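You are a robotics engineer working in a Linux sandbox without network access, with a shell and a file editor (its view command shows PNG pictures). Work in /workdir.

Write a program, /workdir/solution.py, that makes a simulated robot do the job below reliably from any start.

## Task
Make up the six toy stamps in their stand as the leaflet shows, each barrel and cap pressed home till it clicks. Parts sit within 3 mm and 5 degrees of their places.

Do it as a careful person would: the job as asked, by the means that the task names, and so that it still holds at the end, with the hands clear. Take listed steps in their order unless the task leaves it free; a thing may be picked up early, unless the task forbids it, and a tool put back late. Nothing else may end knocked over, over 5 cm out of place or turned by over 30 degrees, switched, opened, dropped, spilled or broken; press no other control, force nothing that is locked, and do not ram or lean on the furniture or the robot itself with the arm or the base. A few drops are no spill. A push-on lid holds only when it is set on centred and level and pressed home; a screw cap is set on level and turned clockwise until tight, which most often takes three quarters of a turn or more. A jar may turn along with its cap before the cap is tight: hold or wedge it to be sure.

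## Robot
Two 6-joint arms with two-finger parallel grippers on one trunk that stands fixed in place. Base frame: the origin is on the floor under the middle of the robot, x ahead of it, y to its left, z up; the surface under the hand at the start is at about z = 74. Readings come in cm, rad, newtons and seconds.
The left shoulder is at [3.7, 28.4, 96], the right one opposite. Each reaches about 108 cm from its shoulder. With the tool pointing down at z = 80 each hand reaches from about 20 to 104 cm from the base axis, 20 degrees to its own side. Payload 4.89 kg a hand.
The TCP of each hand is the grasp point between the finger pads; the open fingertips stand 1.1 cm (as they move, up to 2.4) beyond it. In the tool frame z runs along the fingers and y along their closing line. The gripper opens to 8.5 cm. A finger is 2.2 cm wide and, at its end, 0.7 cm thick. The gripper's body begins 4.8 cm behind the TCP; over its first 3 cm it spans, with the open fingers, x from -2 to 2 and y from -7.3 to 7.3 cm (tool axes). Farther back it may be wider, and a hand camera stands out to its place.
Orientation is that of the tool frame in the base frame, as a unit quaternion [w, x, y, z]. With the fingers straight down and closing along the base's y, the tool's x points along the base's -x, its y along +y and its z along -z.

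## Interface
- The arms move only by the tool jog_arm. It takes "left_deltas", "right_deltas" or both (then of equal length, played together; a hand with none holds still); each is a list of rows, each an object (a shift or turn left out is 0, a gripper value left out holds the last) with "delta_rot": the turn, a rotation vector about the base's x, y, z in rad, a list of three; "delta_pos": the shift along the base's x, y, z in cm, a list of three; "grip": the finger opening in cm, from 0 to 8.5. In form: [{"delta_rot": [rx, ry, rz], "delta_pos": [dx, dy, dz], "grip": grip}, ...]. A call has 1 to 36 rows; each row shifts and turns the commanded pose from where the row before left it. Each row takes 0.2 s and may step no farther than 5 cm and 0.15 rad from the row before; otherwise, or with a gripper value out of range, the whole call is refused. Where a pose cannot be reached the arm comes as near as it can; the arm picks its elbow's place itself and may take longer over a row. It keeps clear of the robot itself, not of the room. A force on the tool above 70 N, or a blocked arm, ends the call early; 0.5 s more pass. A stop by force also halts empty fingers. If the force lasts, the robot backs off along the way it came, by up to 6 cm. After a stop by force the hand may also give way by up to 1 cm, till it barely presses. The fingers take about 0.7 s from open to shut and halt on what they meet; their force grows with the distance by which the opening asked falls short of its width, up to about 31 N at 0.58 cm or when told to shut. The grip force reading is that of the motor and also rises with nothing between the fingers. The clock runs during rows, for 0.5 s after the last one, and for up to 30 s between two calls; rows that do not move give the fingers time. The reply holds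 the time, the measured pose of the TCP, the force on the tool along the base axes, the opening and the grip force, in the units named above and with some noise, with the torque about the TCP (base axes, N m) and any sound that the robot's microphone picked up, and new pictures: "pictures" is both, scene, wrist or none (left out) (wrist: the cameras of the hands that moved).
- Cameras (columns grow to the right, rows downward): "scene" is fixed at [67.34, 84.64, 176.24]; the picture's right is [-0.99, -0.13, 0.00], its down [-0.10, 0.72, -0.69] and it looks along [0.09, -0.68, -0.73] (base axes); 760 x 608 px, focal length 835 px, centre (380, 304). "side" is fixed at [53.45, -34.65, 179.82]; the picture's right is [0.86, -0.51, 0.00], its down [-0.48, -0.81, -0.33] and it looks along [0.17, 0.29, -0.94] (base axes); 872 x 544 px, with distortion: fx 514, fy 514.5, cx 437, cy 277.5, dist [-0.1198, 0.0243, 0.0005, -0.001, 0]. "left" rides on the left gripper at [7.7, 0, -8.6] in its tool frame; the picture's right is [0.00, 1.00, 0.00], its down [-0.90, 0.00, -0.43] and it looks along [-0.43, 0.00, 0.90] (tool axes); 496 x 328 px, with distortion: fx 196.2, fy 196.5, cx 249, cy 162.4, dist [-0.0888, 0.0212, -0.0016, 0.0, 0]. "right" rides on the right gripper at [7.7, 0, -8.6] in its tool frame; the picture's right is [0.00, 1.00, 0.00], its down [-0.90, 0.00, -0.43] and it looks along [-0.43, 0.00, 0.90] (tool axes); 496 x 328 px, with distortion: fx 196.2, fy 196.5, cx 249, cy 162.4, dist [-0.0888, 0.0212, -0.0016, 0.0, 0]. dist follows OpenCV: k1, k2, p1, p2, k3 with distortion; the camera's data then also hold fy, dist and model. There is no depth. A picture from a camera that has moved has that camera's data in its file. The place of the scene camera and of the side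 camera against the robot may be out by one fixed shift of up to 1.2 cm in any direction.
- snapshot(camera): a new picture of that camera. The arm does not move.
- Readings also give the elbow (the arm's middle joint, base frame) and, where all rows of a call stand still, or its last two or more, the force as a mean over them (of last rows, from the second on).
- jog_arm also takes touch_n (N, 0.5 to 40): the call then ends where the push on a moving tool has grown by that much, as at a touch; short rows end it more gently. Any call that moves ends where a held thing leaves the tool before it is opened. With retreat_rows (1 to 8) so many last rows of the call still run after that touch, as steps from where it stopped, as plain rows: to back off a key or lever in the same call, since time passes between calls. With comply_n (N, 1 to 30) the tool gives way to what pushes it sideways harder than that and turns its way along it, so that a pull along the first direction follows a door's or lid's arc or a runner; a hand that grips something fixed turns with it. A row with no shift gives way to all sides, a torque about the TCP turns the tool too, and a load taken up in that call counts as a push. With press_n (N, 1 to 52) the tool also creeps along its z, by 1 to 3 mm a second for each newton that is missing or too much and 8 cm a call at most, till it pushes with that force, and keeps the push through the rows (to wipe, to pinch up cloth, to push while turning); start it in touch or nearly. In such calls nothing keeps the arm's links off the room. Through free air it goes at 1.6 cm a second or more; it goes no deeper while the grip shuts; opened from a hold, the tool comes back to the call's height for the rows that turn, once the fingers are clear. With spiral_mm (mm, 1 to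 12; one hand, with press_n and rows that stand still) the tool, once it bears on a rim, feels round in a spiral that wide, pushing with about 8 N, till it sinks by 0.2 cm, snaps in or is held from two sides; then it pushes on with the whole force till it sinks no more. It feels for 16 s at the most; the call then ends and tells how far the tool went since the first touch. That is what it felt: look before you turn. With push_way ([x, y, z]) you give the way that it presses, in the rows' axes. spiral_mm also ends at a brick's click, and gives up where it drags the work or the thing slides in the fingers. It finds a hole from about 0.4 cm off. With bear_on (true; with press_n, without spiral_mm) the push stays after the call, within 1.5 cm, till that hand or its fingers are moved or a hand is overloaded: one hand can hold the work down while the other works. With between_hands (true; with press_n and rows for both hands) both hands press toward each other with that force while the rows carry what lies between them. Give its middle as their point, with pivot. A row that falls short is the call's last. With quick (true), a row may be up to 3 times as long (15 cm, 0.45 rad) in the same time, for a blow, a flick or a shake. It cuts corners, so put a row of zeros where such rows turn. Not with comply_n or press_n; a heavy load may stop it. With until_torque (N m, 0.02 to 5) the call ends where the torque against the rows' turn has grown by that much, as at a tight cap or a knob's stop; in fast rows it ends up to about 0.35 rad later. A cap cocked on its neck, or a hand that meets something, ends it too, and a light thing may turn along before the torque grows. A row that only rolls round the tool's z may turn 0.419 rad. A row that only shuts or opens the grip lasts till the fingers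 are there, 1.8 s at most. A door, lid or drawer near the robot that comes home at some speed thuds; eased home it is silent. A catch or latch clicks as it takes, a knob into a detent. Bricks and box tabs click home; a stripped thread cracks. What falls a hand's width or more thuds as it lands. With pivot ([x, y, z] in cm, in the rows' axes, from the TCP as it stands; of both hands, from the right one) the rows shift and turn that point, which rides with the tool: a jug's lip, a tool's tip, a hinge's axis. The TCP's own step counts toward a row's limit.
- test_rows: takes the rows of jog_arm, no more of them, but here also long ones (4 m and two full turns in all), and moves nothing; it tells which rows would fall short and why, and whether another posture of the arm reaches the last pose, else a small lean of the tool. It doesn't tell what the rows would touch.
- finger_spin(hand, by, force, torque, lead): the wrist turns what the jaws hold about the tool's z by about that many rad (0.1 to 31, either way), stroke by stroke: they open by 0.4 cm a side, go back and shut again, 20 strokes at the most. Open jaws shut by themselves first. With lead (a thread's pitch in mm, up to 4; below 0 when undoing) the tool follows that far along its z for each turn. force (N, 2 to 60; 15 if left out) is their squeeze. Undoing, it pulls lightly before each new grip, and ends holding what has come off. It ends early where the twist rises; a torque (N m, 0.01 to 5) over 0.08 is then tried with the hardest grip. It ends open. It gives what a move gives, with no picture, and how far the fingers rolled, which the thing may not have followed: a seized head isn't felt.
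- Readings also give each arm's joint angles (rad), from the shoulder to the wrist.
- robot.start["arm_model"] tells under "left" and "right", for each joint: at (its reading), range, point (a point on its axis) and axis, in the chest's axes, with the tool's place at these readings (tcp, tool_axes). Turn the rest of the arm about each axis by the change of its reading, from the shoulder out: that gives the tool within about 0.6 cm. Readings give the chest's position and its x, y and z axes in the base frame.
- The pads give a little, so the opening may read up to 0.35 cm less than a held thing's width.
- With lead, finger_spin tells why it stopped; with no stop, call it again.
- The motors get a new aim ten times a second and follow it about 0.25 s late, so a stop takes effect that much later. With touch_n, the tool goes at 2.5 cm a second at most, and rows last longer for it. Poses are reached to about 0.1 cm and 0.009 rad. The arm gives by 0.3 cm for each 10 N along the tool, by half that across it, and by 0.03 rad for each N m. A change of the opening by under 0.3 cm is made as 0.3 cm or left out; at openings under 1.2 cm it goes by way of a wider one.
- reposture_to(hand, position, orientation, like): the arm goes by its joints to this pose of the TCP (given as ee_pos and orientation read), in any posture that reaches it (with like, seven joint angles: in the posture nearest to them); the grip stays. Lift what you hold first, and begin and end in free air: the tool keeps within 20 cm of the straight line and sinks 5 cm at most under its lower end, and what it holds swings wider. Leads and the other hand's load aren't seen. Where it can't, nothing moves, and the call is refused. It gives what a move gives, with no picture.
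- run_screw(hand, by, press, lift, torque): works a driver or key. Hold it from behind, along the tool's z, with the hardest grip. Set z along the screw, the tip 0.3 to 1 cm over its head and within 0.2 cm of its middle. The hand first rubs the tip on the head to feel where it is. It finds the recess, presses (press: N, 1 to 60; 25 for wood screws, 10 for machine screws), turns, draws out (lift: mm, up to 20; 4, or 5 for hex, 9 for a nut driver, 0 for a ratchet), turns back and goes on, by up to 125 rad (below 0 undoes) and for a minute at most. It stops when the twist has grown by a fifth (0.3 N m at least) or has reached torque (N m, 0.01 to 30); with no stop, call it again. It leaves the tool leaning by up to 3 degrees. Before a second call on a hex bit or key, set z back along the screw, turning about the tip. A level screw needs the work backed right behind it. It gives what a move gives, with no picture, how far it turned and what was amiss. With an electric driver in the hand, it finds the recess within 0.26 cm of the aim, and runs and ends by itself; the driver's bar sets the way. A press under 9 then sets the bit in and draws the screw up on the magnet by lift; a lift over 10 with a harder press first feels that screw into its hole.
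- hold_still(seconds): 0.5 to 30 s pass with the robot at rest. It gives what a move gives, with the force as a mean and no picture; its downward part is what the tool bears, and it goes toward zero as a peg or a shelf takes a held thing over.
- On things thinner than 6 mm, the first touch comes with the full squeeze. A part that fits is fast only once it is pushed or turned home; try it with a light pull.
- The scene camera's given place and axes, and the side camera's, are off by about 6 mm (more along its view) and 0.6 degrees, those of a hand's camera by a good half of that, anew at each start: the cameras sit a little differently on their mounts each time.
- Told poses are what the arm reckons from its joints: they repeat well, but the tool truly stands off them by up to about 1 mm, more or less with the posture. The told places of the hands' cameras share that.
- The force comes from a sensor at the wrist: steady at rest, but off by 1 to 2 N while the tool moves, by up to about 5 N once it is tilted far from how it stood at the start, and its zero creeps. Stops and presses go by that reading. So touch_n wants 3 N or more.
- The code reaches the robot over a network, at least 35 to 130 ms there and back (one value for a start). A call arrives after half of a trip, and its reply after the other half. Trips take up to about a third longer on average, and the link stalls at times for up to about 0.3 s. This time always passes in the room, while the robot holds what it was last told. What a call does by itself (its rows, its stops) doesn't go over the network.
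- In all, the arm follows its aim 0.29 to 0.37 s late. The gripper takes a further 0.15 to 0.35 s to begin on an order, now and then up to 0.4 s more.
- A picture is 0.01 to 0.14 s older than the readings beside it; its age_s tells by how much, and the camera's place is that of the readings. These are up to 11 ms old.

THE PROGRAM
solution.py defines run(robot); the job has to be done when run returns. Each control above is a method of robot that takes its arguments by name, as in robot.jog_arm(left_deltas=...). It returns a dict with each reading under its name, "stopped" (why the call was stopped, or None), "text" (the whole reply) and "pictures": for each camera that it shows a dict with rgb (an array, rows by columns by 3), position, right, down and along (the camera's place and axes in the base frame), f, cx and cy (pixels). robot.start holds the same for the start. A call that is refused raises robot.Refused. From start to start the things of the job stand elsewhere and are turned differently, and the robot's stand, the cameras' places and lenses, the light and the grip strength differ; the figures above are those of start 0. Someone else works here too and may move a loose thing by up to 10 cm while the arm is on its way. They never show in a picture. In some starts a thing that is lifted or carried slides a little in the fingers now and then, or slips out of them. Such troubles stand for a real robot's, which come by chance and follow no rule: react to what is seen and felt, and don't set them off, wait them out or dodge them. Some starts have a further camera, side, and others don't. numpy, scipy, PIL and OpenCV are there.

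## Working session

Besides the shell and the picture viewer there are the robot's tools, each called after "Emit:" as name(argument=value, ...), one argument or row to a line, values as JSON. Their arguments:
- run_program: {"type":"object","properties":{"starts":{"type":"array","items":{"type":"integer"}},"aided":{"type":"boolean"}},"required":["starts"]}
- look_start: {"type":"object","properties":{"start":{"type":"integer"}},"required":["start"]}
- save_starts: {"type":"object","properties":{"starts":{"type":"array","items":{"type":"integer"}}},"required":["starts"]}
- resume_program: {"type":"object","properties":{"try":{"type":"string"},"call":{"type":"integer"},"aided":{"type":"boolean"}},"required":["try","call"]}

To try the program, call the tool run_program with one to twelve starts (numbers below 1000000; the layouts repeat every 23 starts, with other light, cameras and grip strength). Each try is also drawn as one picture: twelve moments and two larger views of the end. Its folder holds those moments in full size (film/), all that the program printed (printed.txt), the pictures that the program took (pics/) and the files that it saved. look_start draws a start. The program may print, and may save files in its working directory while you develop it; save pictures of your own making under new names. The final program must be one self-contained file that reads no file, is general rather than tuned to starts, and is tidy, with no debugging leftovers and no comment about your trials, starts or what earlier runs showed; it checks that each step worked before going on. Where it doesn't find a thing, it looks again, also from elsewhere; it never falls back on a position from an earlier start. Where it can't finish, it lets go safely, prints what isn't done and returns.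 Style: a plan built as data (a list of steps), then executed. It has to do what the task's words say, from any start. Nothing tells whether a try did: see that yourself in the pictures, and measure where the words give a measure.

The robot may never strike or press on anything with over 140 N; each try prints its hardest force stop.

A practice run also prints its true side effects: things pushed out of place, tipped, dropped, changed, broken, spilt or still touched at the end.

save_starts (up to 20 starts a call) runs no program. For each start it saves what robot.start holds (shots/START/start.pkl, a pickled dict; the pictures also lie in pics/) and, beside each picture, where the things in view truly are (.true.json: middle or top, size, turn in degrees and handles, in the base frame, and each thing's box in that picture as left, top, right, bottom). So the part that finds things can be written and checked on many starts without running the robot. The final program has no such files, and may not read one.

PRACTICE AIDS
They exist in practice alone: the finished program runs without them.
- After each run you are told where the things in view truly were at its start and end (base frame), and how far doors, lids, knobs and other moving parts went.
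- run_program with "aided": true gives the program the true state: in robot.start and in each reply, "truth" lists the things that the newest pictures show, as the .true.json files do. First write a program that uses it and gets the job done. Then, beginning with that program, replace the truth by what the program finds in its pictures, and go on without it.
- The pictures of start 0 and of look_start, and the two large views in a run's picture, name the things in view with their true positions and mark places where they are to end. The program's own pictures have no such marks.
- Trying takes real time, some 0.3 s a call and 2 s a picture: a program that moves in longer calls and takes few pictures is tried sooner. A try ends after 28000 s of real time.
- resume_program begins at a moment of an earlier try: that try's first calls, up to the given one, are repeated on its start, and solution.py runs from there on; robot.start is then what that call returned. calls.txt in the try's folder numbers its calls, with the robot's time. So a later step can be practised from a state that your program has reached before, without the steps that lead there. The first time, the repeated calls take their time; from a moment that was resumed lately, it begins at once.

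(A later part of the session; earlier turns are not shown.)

```bash
cd /workdir && ls && wc -l src/*.py && cat dev/build.sh && cat src/a_base.py && cat src/h_job.py
```

```text
dev
pics
runs
shots
solution.py
src
start0
v
  182 src/a_base.py
  176 src/b_view.py
  170 src/c_shape.py
   78 src/d_label.py
  280 src/e_world.py
  177 src/f_arm.py
  164 src/g_plan.py
  419 src/h_job.py
 1646 total
#!/bin/bash
# build.sh [dev]
cd /workdir
python - "$@" <<'PY'
import glob,sys
s="\n\n\n".join(open(f).read().strip("\n") for f in sorted(glob.glob('src/[a-z]_*.py')))+"\n"
for a in sys.argv[1:]: s+="\n"+open(f'dev/{a}.py').read()
open('solution.py','w').write(s)
compile(s,'solution.py','exec')
PY
wc -l solution.py
"""Make up six toy stamps in their stand, in the order of the leaflet.

Lengths are in cm, angles in degrees unless a name says otherwise, and poses are 4 x 4 matrices.
A part's own frame has its origin in the middle and z along the axis, upward in the finished stamp.
"""
from collections import namedtuple
from contextlib import suppress
from copy import copy
from dataclasses import dataclass
from itertools import product

import cv2
import numpy as np
from scipy.ndimage import binary_fill_holes
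from scipy.spatial.transform import Rotation

# ----------------------------------------------------------------------------- the job

KINDS = ("cup", "barrel", "cap")
BACK_ROW, FRONT_ROW = ("red", "orange", "yellow"), ("green", "blue", "purple")
PARTS = [(kind, colour) for row in (BACK_ROW, FRONT_ROW) for kind in KINDS for colour in row]

TABLE_Z, MAT_Z, STAND_Z = 74.0, 74.6, 77.3
MAT_HALF, STAND_HALF = np.array([15.5, 35.0]), np.array([6.2, 9.5])
HOLE_PITCH, HOLE_DEPTH = 6.15, 0.7
HOLES = {colour: np.array([x * HOLE_PITCH / 2, (1 - i) * HOLE_PITCH, -HOLE_DEPTH])
         for x, row in ((1, BACK_ROW), (-1, FRONT_ROW)) for i, colour in enumerate(row)}
HOME = {"cup": 0.9, "barrel": 2.95, "cap": 5.1}  # height of each part's middle above its hole's floor
HUES = {"red": (-8, 11, 6), "orange": (18, 32, 6), "yellow": (37, 55, 5),  # from, to, and fading out over
        "green": (80, 160, 18), "blue": (205, 240, 12), "purple": (258, 308, 14)}
WOOD_HUE = 32


class Trouble(Exception):
    """A step did not work; the message says what was seen or felt."""


class NoRoom(Trouble):
    """No pose of a hand was found for what is to be done."""


# ----------------------------------------------------------------------------- geometry

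X, Y, Z = np.eye(3)
LOCKED = 1e-3  # the spread of a fitted parameter that is not to change


def norm(v):
    return np.linalg.norm(v, axis=-1)


def unit(v):
    return v / np.maximum(norm(v), 1e-9)[..., None]


def dot(a, b):
    return np.sum(a * b, axis=-1)


def angle(a, b):
    return np.degrees(np.arccos(np.clip(dot(unit(a), unit(b)), -1, 1)))


def ramp(value, low, high):
    return np.clip((value - low) / (high - low), 0, 1)


def frame(x, y, z, origin):
    """Poses from their axes and origins, which may be stacked."""
    top = np.stack(np.broadcast_arrays(x, y, z, origin), axis=-1)
    return np.concatenate([top, np.broadcast_to([0, 0, 0, 1.0], top.shape[:-2] + (1, 4))], axis=-2)


def shift(vector):
    return frame(X, Y, Z, np.asarray(vector, float))


def turn(axis, degrees):
    cos, sin = (f(np.radians(degrees))[..., None] for f in (np.cos, np.sin))
    return frame(*(v * cos + np.cross(axis, v) * sin + axis * dot(axis, v) * (1 - cos) for v in (X, Y, Z)), np.zeros(3))


def nudge(pose, change):
    """The pose shifted by change[:3] and turned about its own origin by the rotation vector change[3:]."""
    moved = pose.copy()
    moved[:3, :3] = cv2.Rodrigues(np.radians(change[3:]))[0] @ pose[:3, :3]
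    moved[:3, 3] += change[:3]
    return moved


def inv(pose):
    return np.linalg.inv(pose)


def place_of(pose):
    return pose[..., :3, 3]


def axis_of(pose):
    return pose[..., :3, 2]


def distance(pose, other):
    return norm(place_of(pose) - place_of(other))


def carry(pose, points):
    return points @ np.swapaxes(pose[..., :3, :3], -1, -2) + pose[..., None, :3, 3]


def heading(vector):
    return np.degrees(np.arctan2(vector[..., 1], vector[..., 0]))


def wrap(degrees, period=360):
    return (degrees + period / 2) % period - period / 2


def rotation_between(start, end):
    """The rotation vector, in radians, that turns one pose into another."""
    return Rotation.from_matrix(end[..., :3, :3] @ np.swapaxes(start[..., :3, :3], -1, -2)).as_rotvec()


def box_distance(points, half):
    """Signed distance from a box about the origin."""
    excess = np.abs(points) - half
    return norm(np.maximum(excess, 0)) + np.minimum(excess.max(-1), 0)


def outside(pose, half, points):
    """Signed distance, seen from above, of points from the rectangle at this pose."""
    return box_distance((points[..., :2] - pose[:2, 3]) @ pose[:2, :2], half)


def circle(count):
    a = (np.arange(count) + 0.5) * 2 * np.pi / count
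    return np.stack([np.cos(a), np.sin(a), 0 * a], axis=1)


def lattice(*axes):
    return np.stack(np.meshgrid(*axes, indexing="ij"), axis=-1)


def box_skin(low, high, spacing):
    """Points that cover the faces of a box."""
    points = lattice(*(np.linspace(a, b, int((b - a) / spacing) + 2) for a, b in zip(low, high))).reshape(-1, 3)
    return points[((points == low) | (points == high)).any(1)]


def disc(radius):
    """A round structuring element, its radius in cells."""
    steps = np.arange(-int(radius), int(radius) + 1)
    return (norm(lattice(steps, steps)) <= radius).astype(np.uint8)


# ----------------------------------------------------------------------------- the hand

MOUNT = frame(Y, unit(np.array([-0.903, 0, -0.43])), unit(np.array([-0.43, 0, 0.903])), np.array([7.7, 0, -8.6]))
PAD_HALF, WIDE_OPEN = 1.1, 8.5
WORKSPACE = shift([80, 0, MAT_Z])  # the middle of what both hands reach


def tip_reach(opening):
    """How far the fingertips stand beyond the TCP; they swing on links as the hand shuts."""
    return np.sqrt(5.75 ** 2 - (opening / 2 - 0.55) ** 2) - 3.3


def finger_boxes(opening):
    """Pads, finger bones, knuckles and linkage as (low corner, high corner) in the tool's frame."""
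    gap, tip = opening / 2, tip_reach(opening)
    side = [((-PAD_HALF, gap, tip - 3.8), (PAD_HALF, gap + 0.75, tip)),
            ((-0.8, gap, tip - 4.4), (0.8, gap + 1.4, tip - 1.9)),
            ((-1.0, gap, tip - 6.6), (1.0, gap + 3.6, tip - 4.1)),
            ((-2.0, 0, -10.5), (2.0, 7.3, -4.8))]
    return side + [((a[0], -b[1], a[2]), (b[0], -a[1], b[2])) for a, b in side]


BODY_BOXES = [((-3.8, -3.8, -21.0), (3.8, 3.8, -10.0)),
              ((3.8, -1.3, -12.3), (9.6, 1.3, -8.2)),
              ((-5.9, -1.9, -12.8), (-3.5, 1.9, -8.5))]


# ----------------------------------------------------------------------------- the work

ENTRY = {"cup": 0.7, "barrel": 1.12, "cap": 0.82}  # how far above home each part meets the rim of its seat
SEATED = {"cup": 0.3, "barrel": 0.45, "cap": 0.42}  # within this of home it is inside that rim
TOUCH, CAP_PUSH, PRESSES = 4, 11, (24, 36)  # newtons
UPRIGHT = 2  # how far a picture may be turned
TRIES = 7


class Job:
    """The steps of the plan, each of which checks its own outcome."""

    def __init__(self, robot):
        self.world = World()
        self.arms = [Arm(robot, name, self.world) for name in ("left", "right")]
        self.pressed = set()  # the parts that are known to be pressed home
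        self.surveys = 0
        self.troubled = False  # whether the present step has gone wrong before
        self.looks = []  # the present step's close looks: at which point, and from where

    def use(self, arm):
        """Clear the table for one arm."""
        for other in self.arms:
            if other is not arm:
                other.park()

    # ---- looking

    def survey(self):
        """For each arm, views of its half of the table, from other places each time."""
        x, y, yaw = ((0, 0, 0), (4, -5, -60), (-3, -2, 45))[self.surveys % 3]
        self.surveys += 1
        views = {}
        for arm in self.arms:
            self.use(arm)
            views[arm] = []
            for ahead, aside in ((66, 40), (66, 21), (66, 2), (83, 2), (83, 21), (83, 40)):
                tool = shift([ahead + x, arm.side * (aside + y), 95]) @ turn(Z, arm.side * yaw) @ DOWN
                arm.travel(arm.raised(tool, 0))
                views[arm].append(arm.look())
        return views

    def circle_stand(self, arm, stand):
        """Views of the stand from four sides."""
        self.use(arm)
        views = []
        for yaw, pitch, away in ((-75, 0, 21), (0, 0, 21), (75, 0, 21), (0, 25, 24)):
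            camera = shift(place_of(stand)) @ turn(Z, yaw) @ turn(Y, -pitch) @ DOWN
            arm.travel(arm.raised(camera @ shift(-place_of(MOUNT) - away * axis_of(MOUNT)), 0))
            views.append(arm.look())
        return views

    def get_bearings(self):
        """Find mat and stand, calibrate both hand cameras on the stand, and map the table."""
        world, surveys = self.world, self.survey()
        views = sum(surveys.values(), [])
        mat, mat_contrast = find_slab(views, MAT_HALF, MAT_Z, "mat", "wood")
        stand, stand_contrast = find_slab(views, STAND_HALF, STAND_Z, "wood", "mat")
        if min(mat_contrast, stand_contrast) < 0.8:
            raise Trouble("the mat and the stand were not both seen")
        world.mat, found = mat, []
        for arm in reversed(self.arms):
            round_stand = [surveys[arm][2]] + self.circle_stand(arm, stand)
            arm.mount, stand, share = calibrate(round_stand, stand)
            if share < 0.5:
                raise Trouble(f"the {arm.name} camera saw too little of the stand's edges")
            found.append(place_of(stand))
            views += round_stand[1:]
            for view in surveys[arm] + round_stand:
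                view.pose = view.tool @ arm.mount
        world.stand = shift(np.mean(found, 0) - place_of(stand)) @ stand
        world.mat = fit_slab(views, MAT_EDGES, mat, [1, 1, 2], (8, 4, 2))[0]
        world.map_fixed(views)
        for view in views:
            world.update(view)

    def check_stand(self):
        """The stand is loose: see where it is now, and what lies on it and round it."""
        world = self.world
        views = self.circle_stand(min(self.arms, key=lambda arm: distance(arm.tool, world.stand)), world.stand)
        world.follow_stand(views)
        for view in views:
            world.update(view)

    def look_at(self, point):
        """A close look, from another side than this step's earlier looks at that place."""
        arm, tool = vantage(self.world, self.arms, point, [eye for at, eye in self.looks if norm(at - point) < 3])
        self.use(arm)
        arm.travel(tool)
        self.looks.append((point, place_of(tool @ arm.mount)))
        return arm.look()

    def find(self, kind, colour):
        """The part as a close look shows it now; the likeliest things of its colour are looked at first."""
        world, tried = self.world, []

        def untried():
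            return [thing for thing in world.things if thing.colour == colour
                    and all(norm(place_of(thing.pose) - point) > 2.5 for point in tried)]
        while untried():
            likeliest = max(untried(), key=lambda thing: 2 * thing.guesses.get(kind, [0])[0] - thing.score)
            tried.append(place_of(likeliest.pose))
            try:
                view = self.look_at(tried[-1])
            except NoRoom:
                continue
            world.update(view, colour)
            for thing in world.things:
                if (thing.view is view and (thing.kind, thing.colour) == (kind, colour) and thing.score > 0.42
                        and norm(place_of(thing.pose) - tried[-1]) < 2.5):
                    return self.measure(thing)
        for view in sum(self.survey().values(), []):
            world.update(view, colour)
        raise Trouble(f"the {colour} {kind} was not found")

    def measure(self, thing):
        """Settle the tilt of a part that may lie across an edge with a second look, and read a cap's picture."""
        kind, colour, pose, views = thing.kind, thing.colour, thing.pose, [thing.view]
        if self.world.uneven(place_of(pose)):
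            views.append(self.look_at(place_of(pose)))
            clear = [self.world.sight(view, place_of(pose), [thing]) for view in views]
            pose, share = fit_shape(clear, SHAPES[kind], colour, pose, [0.5, 0.5, 0.4, 8, 8, 8], (7, 4, 2, 2))
            if share < 0.4:
                raise Trouble(f"two looks at the {colour} {kind} did not agree")
        if kind == "cap" and angle(axis_of(pose), Z) < 35:
            pose = read_label(views[-1], colour, pose)
        thing.guesses = {kind: (thing.score, pose)}
        return thing

    def examine_load(self, arm, view):
        """Measure how the part lies between the fingers; in doubt take it anew, and after that go by feel."""
        kind, colour, expected, _ = arm.held
        if below := self.world.stack(colour):
            view = view.behind([carry(self.world.seat(colour), below.hull * [1.1, 1.1, 1.03])])
        pose, share = fit_load(view, SHAPES[kind], colour, view.tool @ expected)
        if share > 0.25:
            arm.held = arm.held._replace(pose=inv(view.tool) @ pose)
        elif not self.troubled:
            raise Trouble(f"the {colour} {kind} is not seen between the fingers as it was taken")

    def find_seat(self, arm, view):
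        """The load's seat as this view shows it: by what stands in the hole, or else by the stand's edges."""
        world, (kind, colour, _, _) = self.world, arm.held
        view, seat = view.behind([carry(view.tool, arm.load)]), world.seat(colour)
        if below := world.stack(colour):
            view = world.sight(view, place_of(seat) + Z * HOME[kind], [colour])
            seat, share = fit_shape([view], below, colour, seat, [0.2, 0.2, 0.02, LOCKED, LOCKED, LOCKED])
        else:
            view = view.behind([carry(pose, shape.hull * 1.1) for shape, pose in world.solids(world.things)])
            stand, share = fit_slab([view], STAND_EDGES, world.stand, [0.2, 0.2, 0.2], (5, 3, 2))
            seat = stand @ shift(HOLES[colour])
        if share < 0.3:
            raise Trouble(f"the seat of the {colour} {kind} was not seen where it should be")
        return seat

    def inspect(self, kind, colour):
        """Look how far a stamp is built, twice if it falls short; gives this part's pose on it, or None."""
        world, kinds, counts = self.world, KINDS[:KINDS.index(kind) + 1], []
        while len(counts) < 2 and max(counts, default=-1) < world.built[colour]:
            if counts:
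                self.check_stand()
            seat = world.seat(colour)
            point = place_of(seat) + Z * (1 + HOME[kind] / 2)
            whole_view = self.look_at(point)
            view = world.sight(whole_view, point, [colour])
            patch, spread = Patch(view, colour, point), [0.2, 0.2, 0.05, LOCKED, LOCKED, LOCKED]
            fits = [patch.fit(STACKS[top], seat, spread, (5, 3, 2, 2)) for top in kinds]
            scores = [score * (distance(pose, seat) < 0.45) for score, pose in fits]
            counts.append(int(np.argmax([0.6 if kind == "cup" else 0.4] + scores)))
        world.built[colour] = max(counts)
        self.pressed -= {(missing, colour) for missing in KINDS[max(counts):]}
        if max(counts) < len(kinds):
            world.update(whole_view, colour)
            return None
        pose = fits[-1][1] @ shift(Z * HOME[kind])
        return read_label(view, colour, pose) if kind == "cap" else pose

    # ---- handling

    def clasp(self, arm, held, tool):
        """Sink from above to the tool's pose, and shut the fingers on the part."""
        kind, colour, _, grip = held
        if arm.feel(tool, TOUCH + 1, step=0.4):
            raise Trouble(f"the fingers met something on the way down to the {colour} {kind}")
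        arm.set_fingers(grip.width - SQUEEZE)
        reading = arm.opening
        if not grip.width - 0.35 < reading < grip.opening - 0.65:
            arm.set_fingers(max(grip.opening, reading + 0.5))
            raise Trouble(f"the fingers shut to {reading:.1f} cm, which is not the width of the {colour} {kind}")
        arm.held = held

    def take(self, thing, move):
        """Pick a part up, after a last look has shown that it is still there and the way is still free."""
        world, arm, tool = self.world, move.arm, thing.pose @ move.hold
        self.use(arm)
        arm.travel(shift(Z * HOVER) @ tool, move.grip.opening)
        view = arm.look()
        clear = world.sight(view, place_of(thing.pose), [thing])
        pose, share = fit_shape([clear], SHAPES[thing.kind], thing.colour, thing.pose, [0.2, 0.2, 0.1, 1, 1, 4])
        moved = share < 0.25 or distance(pose, thing.pose) > 0.45
        world.update(view if moved else view.behind([carry(thing.pose, SHAPES[thing.kind].hull * 1.3)]))
        if moved or np.isinf(arm.cost(tool[None], move.grip.opening, world.relief([thing]))[0]):
            raise Trouble(f"the {thing.colour} {thing.kind}, or something beside it, has moved")
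        self.clasp(arm, Held(thing.kind, thing.colour, inv(move.hold), move.grip), tool)
        world.things = [other for other in world.things if other is not thing]
        arm.lift()

    def goal_for(self, arm, targets, without=(), penalties=0):
        """The best pose of the tool that brings its load to one of the targets."""
        kind, colour, pose, grip = arm.held
        tools = targets @ inv(pose)
        costs = arm.cost(tools, grip.opening, self.world.relief(without)) + arm.effort(tools) + penalties
        return tools[cheapest(costs, f"room to set the {colour} {kind} down as it is held")]

    def let_go(self, arm):
        opening, arm.held = arm.held.grip.opening, None
        arm.set_fingers(opening)
        arm.lift()

    def set_down(self, arm, stops, penalties=0):
        """Put the load down on the mat, in the best of the given poses."""
        kind, colour, pose, grip = arm.held
        slant = np.abs(90 - angle((stops[:, None] @ SPINS @ inv(pose))[..., :3, 1], Z))
        goal = self.goal_for(arm, stops[:, None] @ SPINS, penalties=penalties + (slant / 10) ** 2)
        arm.travel(shift(Z * HOVER) @ goal)
        if arm.feel(shift(Z * 1.5) @ goal, TOUCH + 1, step=0.4):
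            self.world.occupied |= norm(SPOTS - place_of(goal @ pose)[:2]) < 3
            raise Trouble(f"something is in the way where the {colour} {kind} was to be set down")
        arm.feel(goal, TOUCH, beyond=1.3)
        self.world.things.append(Thing(colour, {kind: (1.0, arm.tool @ pose)}))
        self.let_go(arm)

    def set_aside(self, kind, colour):
        """Move a part to a free place on the mat."""
        thing = self.find(kind, colour)
        move = plan_move(self.world, self.arms, thing, aside=True)
        self.take(thing, move)
        self.set_down(move.arm, move.stop[None])

    def insert(self, arm):
        """Line the load up with its seat by sight, and lower it till it is felt to be in."""
        kind, colour = arm.held[:2]
        ways = shift(Z * HOME[kind]) @ SPINS[::len(SPINS) // symmetry(kind, colour)]
        seat, clicks = self.world.seat(colour), arm.clicks
        for attempt in range(3):
            goal = self.goal_for(arm, seat @ ways, [colour])
            mouth = place_of(seat) + Z * (HOME[kind] + ENTRY[kind] - SHAPES[kind].half)
            arm.travel(seat_vantage(self.world, arm, goal, mouth))
            view = arm.look()
            self.examine_load(arm, view)
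            seat = self.find_seat(arm, view)
            goal = self.goal_for(arm, seat @ ways, [colour])
            arm.travel(shift(Z * (ENTRY[kind] + 1.7)) @ goal)
            arm.move(shift(Z * (ENTRY[kind] + 0.5)) @ goal, pace=0.8)
            arm.feel(goal, TOUCH, beyond=0.8)
            if arm.above(goal) > 0.25:
                arm.feel(shift(-Z * arm.above(goal)) @ arm.tool, TOUCH + 2, beyond=0.8)
            if attempt and arm.above(goal) > SEATED[kind]:
                arm.play([{}] * 3, press_n=8, spiral_mm=3, push_way=[0, 0, -1])
            if abs(arm.above(goal)) < SEATED[kind] or arm.clicks > clicks:
                return
            arm.lift(2)
        raise Trouble(f"the {colour} {kind} did not go into its seat")

    def fetch(self, kind, colour):
        """Take a part in a hold in which it can go home, making room or regripping as needed; gives the arm."""
        for _ in range(5):
            thing = self.find(kind, colour)
            try:
                move = plan_move(self.world, self.arms, thing)
            except NoRoom:
                near = [other for other in self.world.things if 0 < distance(other.pose, thing.pose) < 7]
                if not near:
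                    raise
                neighbour = min(near, key=lambda other: distance(other.pose, thing.pose))
                self.set_aside(neighbour.kind, neighbour.colour)
                continue
            self.take(thing, move)
            if move.stop is None:
                return move.arm
            self.set_down(move.arm, move.stop[None])
        raise Trouble(f"no hold was found in which the {colour} {kind} can go home")

    def bring(self, kind, colour):
        """Leave a part in its seat; a cap is pushed on before the fingers open, so that it stays upright."""
        arm = self.fetch(kind, colour)
        clicks = arm.clicks
        self.insert(arm)
        if kind == "cap" and arm.clicks == clicks:
            arm.feel(arm.tool, CAP_PUSH, beyond=1.6)
        if kind != "cup" and arm.clicks > clicks:
            self.pressed.add((kind, colour))
        self.world.built[colour] += 1
        self.let_go(arm)

    def press(self, kind, colour, pose):
        """Press a seated part home with the shut fingertips, till it clicks or is felt to be down."""
        top = shift([*pose[:2, 3], self.world.seat(colour)[2, 3] + STACKS[kind].half])
        arm, hold = plan_on_stamp(self.world, self.arms, colour, FINGERTIPS, [top])
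        home, clicks = top @ hold, arm.clicks
        self.use(arm)
        arm.travel(shift(Z * 1.2) @ home, FINGERTIPS.opening)
        for force in PRESSES:
            felt = arm.feel(home, force, beyond=0.6 + 0.07 * force)
            gap = arm.above(home)
            arm.lift(1.2 - gap)
            if arm.clicks > clicks:
                break
        else:
            if not felt or not -0.5 < gap < 0.05:
                raise Trouble(f"the {colour} {kind} did not click and stands {gap:.2f} cm off its height")
        self.pressed.add((kind, colour))

    def crookedness(self, colour, pose):
        return wrap(heading(pose[:3, 0]) - heading(self.world.stand[:3, 0]), 360 / symmetry("cap", colour))

    def true_up(self, colour, pose):
        """Turn a finished stamp in its hole so that its picture is upright."""
        grip, upright = WALLS["cap"], pose @ turn(Z, -self.crookedness(colour, pose))
        arm, hold = plan_on_stamp(self.world, self.arms, colour, grip, [pose, upright])
        self.use(arm)
        arm.travel(shift(Z * HOVER) @ pose @ hold, grip.opening)
        self.clasp(arm, Held("cap", colour, inv(hold), grip), pose @ hold)
        try:
            arm.move(upright @ hold)
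        finally:
            arm.held = None
            arm.set_fingers(grip.opening)
        arm.lift()

    def recover(self):
        """After trouble, get the hands clear and lay down whatever they still hold."""
        for arm in self.arms:
            if arm.tool[2, 3] < arm.rest[2, 3] - 10:
                arm.lift()
            if arm.held:
                rests = RESTS[arm.held.kind]
                spots = free_spots(self.world)
                stops = np.reshape([shift(spot) @ rest for spot in spots for _, rest in rests], (-1, 4, 4))
                odd = np.tile([stance != USUAL_STANCE[arm.held.kind] for stance, _ in rests], len(spots))
                self.set_down(arm, stops, 5.0 * odd[:, None])

    # ---- the steps

    def keep_in_reach(self, kind, colour):
        """Move a part away from the stand if the stamps would wall it in before its turn comes."""
        if any(will_be_walled_in(self.world, self.arms, thing) for thing in self.world.things
               if (thing.kind, thing.colour) == (kind, colour)):
            self.set_aside(kind, colour)

    def fit(self, kind, colour):
        """Build a stamp up to this part: seated, pressed home and, if it is the cap, upright."""
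        world, level = self.world, KINDS.index(kind)
        if self.troubled:
            self.check_stand()
        pose = self.inspect(kind, colour) if self.troubled or world.built[colour] > level else None
        if pose is None:
            if world.built[colour] < level:
                self.fit(KINDS[level - 1], colour)
            self.bring(kind, colour)
            pose = self.inspect(kind, colour)
        if pose is not None and kind != "cup" and (kind, colour) not in self.pressed:
            self.press(kind, colour, pose)
            pose = self.inspect(kind, colour) if kind == "cap" else pose
        for turns in range(3):
            if pose is None:
                raise Trouble(f"the {colour} {kind} is not seen on its seat")
            if kind != "cap" or abs(self.crookedness(colour, pose)) < UPRIGHT + turns:
                return
            self.true_up(colour, pose)
            pose = self.inspect(kind, colour)
        raise Trouble(f"the picture on the {colour} cap stays crooked")

    def carry_out(self, step):
        """Try a step till it has worked, or too often; tells whether it did."""
        self.troubled, self.looks = False, []
        for _ in range(TRIES if step.needed else 3):
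            try:
                if self.troubled:
                    self.recover()
                step.action(self, *step.part)
                return True
            except Trouble as trouble:
                print(f"{step.name}: {trouble}")
                self.troubled = True
        with suppress(Trouble):
            self.recover()
        return False

    def withdraw(self):
        """Leave both hands empty and clear of the table."""
        for arm in self.arms:
            with suppress(Trouble):
                if arm.held:
                    arm.feel(arm.tool, TOUCH, beyond=arm.tool[2, 3] - TABLE_Z, step=0.4)
                    self.let_go(arm)
            with suppress(Trouble):
                arm.park()


Step = namedtuple("Step", "name action part needed")

PLAN = [
    Step("find the stand and the parts", Job.get_bearings, (), True),
    *(Step(f"keep the {colour} {kind} in reach", Job.keep_in_reach, (kind, colour), False) for kind, colour in PARTS),
    *(Step(f"fit the {colour} {kind}", Job.fit, (kind, colour), True) for kind, colour in PARTS),
    *(Step(f"check the {colour} stamp", Job.fit, ("cap", colour), True) for colour in BACK_ROW + FRONT_ROW),
]


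def run(robot):
    job = Job(robot)
    for done, step in enumerate(PLAN):
        if not job.carry_out(step) and step.needed:
            print("Not done:", "; ".join(left.name for left in PLAN[done:] if left.needed))
            break
    else:
        print("All six stamps are made up.")
    job.withdraw()
```

```bash
cd /workdir && cat src/c_shape.py src/d_label.py src/f_arm.py
```

```text
# ----------------------------------------------------------------------------- the shapes of the parts

# What a ray may meet; where two of these border, the edge belongs to the later one.
NOTHING, INK, FLOOR, LABEL, WHITE, SHADED, PAINT, BASE, SUNK = range(9)


class Shape:
    """A solid of revolution about z. Its profile lists (radius, z, surface up to the next point)."""

    def __init__(self, *profile):
        self.r, self.z, self.surface = np.array(profile, float).T
        self.radius, self.half = self.r.max(), self.z.max()
        steps = np.arange(0, len(profile) - 1, 0.125)
        radii, heights = (np.interp(steps, np.arange(len(profile)), v) for v in (self.r, self.z))
        self.skin = (circle(44)[:, None] * radii[:, None] + Z * heights[:, None]).reshape(-1, 3)
        self.hull = (circle(16)[:, None] * self.r[:, None] + Z * self.z[:, None]).reshape(-1, 3)

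    def cast(self, eye, rays):
        """The surface that each ray from the eye meets first."""
        r0, z0, dr, dz = self.r[:-1], self.z[:-1], np.diff(self.r), np.diff(self.z)
        flat = dz == 0
        slope = dr / np.where(flat, 1, dz)
        across, rise = rays[:, :2], rays[:, 2:]
        at_eye = r0 + slope * (eye[2] - z0)
        a = dot(across, across)[:, None] - (slope * rise) ** 2
        b = (across @ eye[:2])[:, None] - at_eye * slope * rise
        c = eye[:2] @ eye[:2] - at_eye ** 2
        with np.errstate(invalid="ignore", divide="ignore"):
            t = np.where(flat, (z0 - eye[2]) / rise, (-b - np.sign(dz) * np.sqrt(b * b - a * c)) / a)
            radius = np.hypot(eye[0] + t * across[:, :1], eye[1] + t * across[:, 1:])
            part = np.where(flat, (radius - r0) / dr, (eye[2] + t * rise - z0) / dz)
        t = np.where((part >= 0) & (part <= 1) & (t > 0), t, np.inf)
        return np.where(np.isfinite(t.min(1)), self.surface[t.argmin(1)], NOTHING).astype(int)

    def seen_along(self, pose, rays):
        """The surface seen along each ray, with pose and rays in the camera's frame."""
        return self.cast(place_of(inv(pose)), rays @ pose[:3, :3])

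    def edges(self, view, pose, colour):
        """Points where the paint is seen to end, their normals and their gates."""
        eye, ring = place_of(inv(pose)), circle(56)
        points = [ring * r + Z * z for r, z in zip(self.r, self.z) if r > 0]
        tangents = [np.cross(Z, ring)] * len(points)
        for r0, z0, dr, dz in zip(self.r, self.z, np.diff(self.r), np.diff(self.z)):
            cosine = (r0 + dr / dz * (eye[2] - z0)) / norm(eye[:2]) if dz > 0.3 else 1
            for side in (-1, 1) if abs(cosine) < 1 else ():
                out = turn(Z, heading(eye) + side * np.degrees(np.arccos(cosine)))[:3, 0]
                part = np.arange(0.1, dz - 0.05, 0.15)[:, None] / dz
                points.append(out * (r0 + part * dr) + Z * (z0 + part * dz))
                tangents.append(np.tile(out * dr + Z * dz, (len(part), 1)))
        points = np.concatenate(points)
        pixels, normals = edge_normals(view, pose, points, np.concatenate(tangents))
        behind, ahead = (self.seen_along(pose, view.rays(pixels + side * normals)) for side in (-0.15, 0.15))
        inner, outer = np.maximum(ahead, behind), np.minimum(ahead, behind)
        gates = np.where(outer == SHADED, "bright", colour)
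        keep = (inner == PAINT) & (outer != PAINT) & view.shows(pixels)
        return points[keep], np.where((ahead > behind)[:, None], -normals, normals)[keep], gates[keep]


SHAPES = {
    "cup": Shape((0, -0.9, BASE), (1.35, -0.9, PAINT), (1.6, -0.9, PAINT), (1.65, -0.82, PAINT), (1.65, 0.82, PAINT),
                 (1.6, 0.88, PAINT), (1.33, 0.88, SHADED), (1.33, -0.65, FLOOR), (0, -0.65, FLOOR)),
    "barrel": Shape((0, -2.25, INK), (1.08, -2.25, WHITE), (1.16, -2.25, WHITE), (1.3, -2.1, WHITE),
                    (1.3, -1.13, PAINT), (1.65, -1.13, PAINT), (1.5, 1.43, PAINT), (1.14, 1.43, PAINT),
                    (1.14, 2.15, PAINT), (1.04, 2.25, PAINT), (0, 2.25, PAINT)),
    "cap": Shape((0, 0.3, FLOOR), (1.2, 0.3, SHADED), (1.2, -0.69, PAINT), (1.5, -0.69, PAINT), (1.5, 0.63, PAINT),
                 (1.44, 0.69, PAINT), (1.08, 0.69, LABEL), (0, 0.69, LABEL)),
}

# A stamp as it stands in its hole once the named part is on, from the hole's floor.
IN_HOLE = ((0, 0, SUNK), (1.65, 0, SUNK), (1.65, 0.8, PAINT))
STACKS = {
    "cup": Shape(*IN_HOLE, (1.65, 1.72, PAINT), (1.6, 1.78, PAINT), (1.33, 1.78, SHADED), (1.33, 0.25, FLOOR),
                 (0, 0.25, FLOOR)),
    "barrel": Shape(*IN_HOLE, (1.65, 1.8, PAINT), (1.5, 4.38, PAINT), (1.14, 4.38, PAINT), (1.14, 5.1, PAINT),
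                    (1.04, 5.2, PAINT), (0, 5.2, PAINT)),
    "cap": Shape(*IN_HOLE, (1.65, 1.8, PAINT), (1.5, 4.4, PAINT), (1.5, 5.73, PAINT), (1.44, 5.79, PAINT),
                 (1.08, 5.79, LABEL), (0, 5.79, LABEL)),
}


def fit_shape(views, shape, colour, pose, spread, reaches=(5, 3, 2, 2), axes=np.eye(4)):
    """Refine a pose; spread says how far it may shift along and turn about the given axes."""
    local = inv(axes) @ pose
    x, share = align(views, lambda view, at: shape.edges(view, at, colour),
                     lambda x, view: inv(view.pose) @ axes @ nudge(local, x), spread, reaches)
    return axes @ nudge(local, x), share


def fit_load(view, shape, colour, expected):
    """Where a held part is, which may have slid along the pads.

    Its shaded outline makes it seem a little too far, and unless it has slid its range is better known than seen.
    """
    starts = [shift(view.tool[:3, :3] @ [x, 0, z]) @ expected for x, z in ((0, 0), (0, 0.8), (-0.5, 0.2), (0.5, 0.2))]
    pose, share = max((fit_shape([view], shape, colour, start, [1, 0.1, 1, LOCKED, 0.3, LOCKED], axes=view.tool)
                       for start in starts), key=lambda fit: fit[1])
    away = unit(place_of(pose) - place_of(view.pose))
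    pose = shift(-0.17 * away) @ pose
    if distance(pose, expected) < 0.35:
        pose = shift(0.6 * dot(place_of(expected) - place_of(pose), away) * away) @ pose
    return pose, share


def outline(half, gate, outward=1):
    """The edge model of a slab's top, without the sides on which its flanks show."""
    def edges(view, pose):
        eye, points, outs = place_of(inv(pose)), [], []
        for out, depth, length in ((X, *half), (-X, *half), (Y, *half[::-1]), (-Y, *half[::-1])):
            if eye @ out < depth - 0.3 or outward < 0:
                along = np.linspace(1.3 - length, length - 1.3, 50)[:, None]
                points.append(out * depth + np.cross(Z, out) * along)
                outs.append(np.tile(out, (len(along), 1)))
        points, outs = np.concatenate(points), np.concatenate(outs)
        pixels, normals = edge_normals(view, pose, points, np.cross(Z, outs))
        normals *= outward * np.sign(dot(normals, view.pixels(carry(pose, points + 0.01 * outs)) - pixels))[:, None]
        keep = view.shows(pixels)
        return points[keep], normals[keep], np.full(keep.sum(), gate)
    return edges


STAND_EDGES, MAT_EDGES = outline(STAND_HALF, "wood"), outline(MAT_HALF, "wood", -1)


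class Patch:
    """The pixels round a spot of paint, up to half way to its neighbours, against which a solid's look is scored."""

    def __init__(self, view, colour, point, neighbours=()):
        steps = np.linspace(-3.6, 3.6, 37)
        right = unit(np.cross(view.pose[:3, 1], point - place_of(view.pose)))
        down = unit(np.cross(point - place_of(view.pose), right))
        pixels = view.project(point + lattice(steps, steps) @ np.stack([down, right]))
        paint, shown = view.read(view.likeness(colour), pixels), view.shows(pixels)
        self.view, self.colour, self.whole = view, colour, shown[7:30, 7:30].mean()
        for other in neighbours:
            shown &= norm(pixels - view.project(point)) < norm(pixels - view.project(other))
        _, blobs = cv2.connectedComponents(cv2.dilate((paint * shown > 0.3).astype(np.uint8), disc(1)))
        own = paint * np.isin(blobs, np.setdiff1d(blobs[12:25, 12:25], 0))
        filled = cv2.morphologyEx(np.pad(own, 7), cv2.MORPH_CLOSE, disc(6.2))[7:-7, 7:-7]
        self.rays, self.paint, self.filled = view.rays(pixels[shown]), paint[shown], filled[shown]
        self.white = (view.read(view.likeness("white"), pixels) * (1 - paint))[shown]
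        self.shade = np.log(view.read(view.likeness("bright"), pixels)[shown] + 0.01)

    def surfaces(self, shape, pose):
        return shape.seen_along(inv(self.view.pose) @ pose, self.rays)

    def match(self, shape, pose):
        """How well the solid explains the patch, and the level shift that would bring it onto the paint."""
        seen = self.surfaces(shape, pose)
        body, label, die = np.isin(seen, (PAINT, BASE, SHADED, FLOOR, LABEL)), seen == LABEL, seen == WHITE
        filled = np.where(die, self.paint, np.maximum(self.filled, self.white * label)) * ~np.isin(seen, (INK, SUNK))
        if (body & ~label).sum() < 10 or filled.sum() < 1:
            return 0.0, np.zeros(3)
        score = filled[body].sum() / (body.sum() + filled[~body].sum()) - self.white[body & ~label].mean()
        if label.sum() > 15:
            score -= 0.2 * ramp(self.paint[label].mean(), 0.8, 0.95) + 0.2 * ramp(self.white[label].mean(), 0.1, 0)
        if die.sum() > 15:
            score -= 0.1 * ramp(self.white[die].mean(), 0.25, 0)
        aims = np.stack([body @ self.rays, filled @ self.rays]) @ self.view.pose[:3, :3].T
        spots = aims * (pose[2, 3] - self.view.pose[2, 3]) / np.minimum(aims[:, 2:], -1e-3)
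        return score, spots[1] - spots[0]

    def fit(self, shape, pose, spread, reaches=(4, 2, 2)):
        """The solid's refined pose, after its score; a flat face must look even, and a hollow must not."""
        pose, share = fit_shape([self.view], shape, self.colour, pose, spread, reaches)
        score, seen = 0.7 * self.match(shape, pose)[0] + 0.3 * share, self.surfaces(shape, pose)
        for face, low, high in ((seen == BASE, 0.06, 0.11), (np.isin(seen, (SHADED, FLOOR)), 0.04, 0.025)):
            if face.sum() > 60:
                score -= 0.3 * ramp(self.shade[face].std(), low, high)
        return score, pose
# ----------------------------------------------------------------------------- the pictures on the caps

# Each picture says where it has ink. Points are complex, the real axis is up and the imaginary one is left.
LABEL_RADIUS, LABEL_Z = 1.08, 0.69


def folded(p, count):
    """The point turned and mirrored into the half sector beside the real axis."""
    return np.abs(p) * np.exp(1j * np.radians(np.abs(wrap(np.angle(p, deg=True), 360 / count))))


def heart(p):
    p = folded(p, 1)
    return (np.abs(p - (0.28 + 0.36j)) < 0.39) | (p.real < 0.28) & (p.imag < np.minimum(0.72 + p.real, 0.68))


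def sun(p):
    p = folded(p, 10)
    return (np.abs(p) < 0.35) | (np.abs(p.real - 0.68) < 0.16) & (p.imag < 0.06)


def star(p):
    p = folded(p, 5)
    return p.imag < 0.37 * (0.81 - p.real)


def flower(p):
    return (np.abs(folded(p, 5) - 0.47) < 0.3) & (np.abs(p) > 0.27) | (np.abs(p) < 0.15)


def moon(p):
    return (np.abs(p) < 0.745) & (np.abs(p - (0.174 - 0.364j)) > 0.67)


def smiley(p):
    ring, eyes = np.abs(np.abs(p) - 0.75) < 0.05, np.abs(folded(p, 1) - (0.22 + 0.25j)) < 0.11
    return ring | eyes | (np.abs(np.abs(p) - 0.41) < 0.06) & (p.real < -0.12)


PICTURES = {"red": (heart, 1), "orange": (sun, 10), "yellow": (star, 5),
            "green": (flower, 5), "blue": (moon, 1), "purple": (smiley, 1)}


def symmetry(kind, colour):
    """In how many turns about its axis a part looks the same; a plain round part counts as 30."""
    return PICTURES[colour][1] if kind == "cap" else 30


def read_label(view, colour, pose):
    """The cap's pose turned so that its x points to the top of its picture."""
    steps = np.linspace(-1.6, 1.6, 161)
    flat = lattice(steps, steps) @ [1, 1j]
    polar = np.arange(0.1, 1.25, 0.05)[:, None] * np.exp(1j * np.radians(np.arange(360)))

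    def detail(image):
        """The image's fine detail, as strong under glare or in shade as elsewhere."""
        fine = image - cv2.GaussianBlur(image, (0, 0), 4)
        power = cv2.GaussianBlur(fine ** 2, (0, 0), 15)
        return fine / np.sqrt(power + 0.1 * power[40:120, 40:120].mean() + 1e-12)

    def rings(image, centres):
        """Spectra of the image on rings round each centre, at unit power."""
        index = (polar + centres.reshape(-1, 1, 1) - flat[0, 0]) / (steps[1] - steps[0])
        values = View.read(image, np.stack([index.imag, index.real], axis=-1)) * np.sqrt(np.abs(polar))
        return np.fft.rfft(values / np.sqrt((values ** 2).sum((1, 2), keepdims=True) + 1e-9))
    drawn = (PICTURES[colour][0](flat) | (np.abs(flat) > LABEL_RADIUS)).astype(np.float32)
    rgb = view.read(view.rgb, view.project(carry(pose, lattice(steps, steps, [LABEL_Z])[:, :, 0])))
    ink = detail(0.5 * rgb.max(2) - rgb.min(2))
    wanted = rings(detail(cv2.GaussianBlur(drawn, (0, 0), 4.5)), np.zeros(1))
    centre = 0
    for step in (0.04, 0.01):
        centres = centre + step * (lattice(np.arange(-3, 4), np.arange(-3, 4)) @ [1, 1j]).ravel()
        scores = 4 * np.fft.irfft((rings(ink, centres) * wanted.conj()).sum(1), 4 * 360)
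        best, quarters = np.unravel_index(scores.argmax(), scores.shape)
        centre = centres[best]
    if scores.max() < 0.62:
        raise Trouble(f"the picture on the {colour} cap could not be read")
    return pose @ turn(Z, quarters / 4)
# ----------------------------------------------------------------------------- the arms

Held = namedtuple("Held", "kind colour pose grip")  # the pose is the part's in the tool's frame

MAX_REACH, MAX_ROLL, MAX_TILT = 81.3, 166, 58
HOVER = 4.5  # how far a hand waits above the place where it is to work
DOWN, NO_LOAD = turn(Y, 180), np.zeros((0, 3))
JOINT_BALL = np.concatenate([[-Z], circle(7) * 0.6 - 0.8 * Z, circle(12) * 0.95 - 0.3 * Z]) * 6.3


def hand_points(opening):
    """Points that cover the hand in the tool's frame, and the height that each should keep above things."""
    boxes = [(box, 0.75, 0.1) if i % 4 < 2 else (box, 1.5, 0.4) for i, box in enumerate(finger_boxes(opening))]
    clouds = [(box_skin(*box, spacing), berth) for box, spacing, berth in boxes + [(b, 2, 0.6) for b in BODY_BOXES]]
    return np.concatenate([c for c, _ in clouds]), np.concatenate([np.full(len(c), berth) for c, berth in clouds])


class Arm:
    """One arm: where it can go, how it gets there, and what its hand sees, feels and holds."""

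    def __init__(self, robot, name, world):
        self.robot, self.name, self.world = robot, name, world
        self.side = 1 if name == "left" else -1
        self.shoulder = np.array([6, 42 * self.side, 96.0])
        self.rest = shift([52, 42 * self.side, 100]) @ DOWN
        self.mount, self.grey = MOUNT, None
        self.held, self.clicks = None, 0
        self.take_in(robot.start)

    def take_in(self, reply):
        w, *xyz = reply[self.name + "_orientation"]
        self.tool = frame(*Rotation.from_quat([*xyz, w]).as_matrix().T, np.array(reply[self.name + "_ee_pos"]))
        self.opening, self.reply = reply[self.name + "_gripper_width"], reply
        sounds = [line for line in reply.get("text", "").splitlines() if line.startswith("heard")]
        self.clicks += any("snap" in line or "click" in line for line in sounds)

    @property
    def load(self):
        return carry(self.held.pose, SHAPES[self.held.kind].hull) if self.held else NO_LOAD

    def above(self, pose):
        return self.tool[2, 3] - pose[2, 3]

    # ---- kinematics

    def wrist(self, places, axes):
        """The wrist's joints from the hand to the forearm's end, and the direction of its middle link."""
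        centre = places - 24.2 * axes
        away = centre - self.shoulder
        bearing = np.radians(heading(away)) + self.side * np.arcsin(13.4 / np.maximum(norm(away[..., :2]), 14))
        hinge = np.stack([-np.sin(bearing), np.cos(bearing), 0 * bearing], axis=-1)
        link = unit(np.cross(axes, hinge))
        joints = [centre] + [centre - 10 * link + self.side * offset * hinge for offset in (0, 6.7, 13.4)]
        return np.stack(joints, axis=-2), link

    def reach(self, tools):
        return norm(self.wrist(place_of(tools), axis_of(tools))[0][..., -1, :] - self.shoulder)

    def roll(self, tools):
        link = self.wrist(place_of(tools), axis_of(tools))[1]
        return np.degrees(np.arctan2(dot(link, tools[..., :3, 1]), -dot(link, tools[..., :3, 0])))

    def between(self, start, goal, shares):
        """Poses on the way from start to goal, the last joint turning straight from one angle to the other."""
        def mixed(of):
            return np.multiply.outer(1 - shares, of(start)) + np.multiply.outer(shares, of(goal))
        places, axes, rolls = mixed(place_of), unit(mixed(axis_of)), mixed(self.roll)
        link = self.wrist(places, axes)[1]
        return frame(-link, np.cross(link, axes), axes, places) @ turn(Z, rolls)

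    def headroom(self, tools, opening, relief, load):
        """For each height map and pose, how far the hand, its wrist and its load could sink."""
        points, berth = hand_points(opening)
        joints = self.wrist(place_of(tools), axis_of(tools))[0]
        hand = carry(tools, points) - Z * berth[:, None]
        wrist = (joints[:, :, None] + JOINT_BALL).reshape(len(tools), -1, 3)
        cloud = np.concatenate([hand, wrist, carry(tools, load)], axis=1)
        rows, columns = cells(cloud)
        return (cloud[..., 2] - relief[:, rows, columns]).min(-1)

    def cost(self, tools, opening, relief, wanted=True, lift=HOVER, load=NO_LOAD):
        """How awkward each pose is for this arm; infinite where it is out of reach or meets something."""
        reach = np.maximum(self.reach(tools), self.reach(shift(Z * lift) @ tools))
        roll, tilt = np.abs(self.roll(tools)), angle(axis_of(tools), -Z)
        across = -self.side * tools[..., 1, 3] + np.maximum(24.2 * self.side * tools[..., 1, 2], 0)
        able = wanted & (reach < MAX_REACH - 0.6) & (roll < MAX_ROLL) & (tilt < MAX_TILT) & (across < 24)
        costs = np.full(able.shape, np.inf)
        if able.any():
            free = self.headroom(tools[able], opening, relief, load) > 0
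            costs[able] = np.array([np.inf, 3.0, 0.8, 0.0])[free.sum(0)]
        return (costs + ramp(reach, MAX_REACH - 4, MAX_REACH) + ramp(roll, 120, MAX_ROLL) + (roll / 200) ** 2
                + 2 * ramp(tilt, 45, MAX_TILT) + ramp(across, 0, 24))

    def effort(self, tools):
        """A small cost for the way from here to each pose."""
        return np.abs(self.roll(tools) - self.roll(self.tool)) / 400 + distance(tools, self.tool) / 80

    # ---- motion

    def play(self, rows, **options):
        """Run rows in one call; gives the reason for an early end, and checks that the load is still held."""
        try:
            self.take_in(self.robot.jog_arm(**{self.name + "_deltas": rows}, **options))
        except self.robot.Refused as refusal:
            raise Trouble(f"a move was refused: {refusal}") from refusal
        if self.held and self.opening < self.held.grip.width - 0.55:
            held, self.held = self.held, None
            raise Trouble(f"the {held.colour} {held.kind} is no longer between the fingers")
        return self.reply["stopped"]

    def follow(self, path, opening=None, opening_from=0):
        """Go through the poses of a path; the opening, if given, is set from the given pose on."""
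        poses = np.concatenate([[self.tool], path])
        steps = zip(np.diff(place_of(poses), axis=0), rotation_between(poses[:-1], poses[1:]))
        rows = [{"delta_pos": move.tolist(), "delta_rot": spin.tolist()} for move, spin in steps]
        if opening is not None and abs(opening - self.opening) > 0.15:
            rows[opening_from]["grip"] = opening
        for first in range(0, len(rows), 36):
            if stopped := self.play(rows[first:first + 36]):
                raise Trouble(f"the {self.name} arm was stopped: {stopped}")

    def leg(self, start, goal, pace=4.4):
        """A path that starts and ends gently, no step longer than the pace or than a row may turn."""
        fine = self.between(start, goal, np.linspace(0, 1, 21))
        steps = max(distance(goal, start) / pace, 20 * norm(rotation_between(fine[:-1], fine[1:])).max() / 0.135)
        time = np.linspace(0, 1, int(1.5 * steps) + 2)[1:]
        return self.between(start, goal, time * time * (3 - 2 * time))

    def move(self, goal, pace=1.5):
        """Go straight to a pose near by."""
        self.follow(self.leg(self.tool, goal, pace))

    def raised(self, tool, height):
        """The pose lifted to a height, if it is lower, and drawn in as far as the arm needs."""
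        tool = shift(Z * max(height - tool[2, 3], 0)) @ tool
        while self.reach(tool) > MAX_REACH:
            tool = shift(0.2 * unit((self.shoulder - place_of(tool)) * [1, 1, 0])) @ tool
        return tool

    def travel(self, goal, opening=None):
        """Go up, across at a height that clears everything, and down to the goal."""
        sweep, relief = self.between(self.tool, goal, np.linspace(0, 1, 50)), self.world.relief()[-1:]
        room = np.minimum(*(self.headroom(sweep, width, relief, self.load)[0]
                            for width in (self.opening, self.opening if opening is None else opening)))
        height = (sweep[:, 2, 3] - room).max() + 1.2
        up, over = self.raised(self.tool, height), self.raised(goal, height)
        rise = self.leg(self.tool, up, 2.5)
        self.follow(np.concatenate([rise, self.leg(up, over), self.leg(over, goal, 2.5)]), opening, len(rise))
        if distance(goal, self.tool) > 0.2:
            self.move(goal)
        if opening is not None and abs(opening - self.opening) > 0.3:
            self.set_fingers(opening)

    def lift(self, height=HOVER):
        self.move(self.raised(self.tool, self.tool[2, 3] + height))

    def feel(self, goal, force, beyond=0.0, step=0.12):
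        """Sink to the goal and so far beyond it, unless the push grows by the force first; tells whether it did."""
        x, y, z = place_of(goal) - place_of(self.tool) - Z * beyond
        count = min(int(abs(z) / step) + 1, 34)
        rows = [{"delta_pos": [x, y, z / count]}] + [{"delta_pos": [0, 0, z / count]}] * (count - 1)
        return bool(self.play(rows + [{}, {}], touch_n=force))

    def set_fingers(self, opening):
        self.play([{"grip": opening}, {}])

    def park(self):
        if distance(self.tool, self.rest) > 1:
            self.travel(self.rest)

    def look(self):
        self.play([{}], pictures="wrist")
        view = View(self.reply["pictures"][self.name], self.tool, self.opening, self.mount, self.world.mat, self.grey)
        self.grey = view.grey
        return view
```

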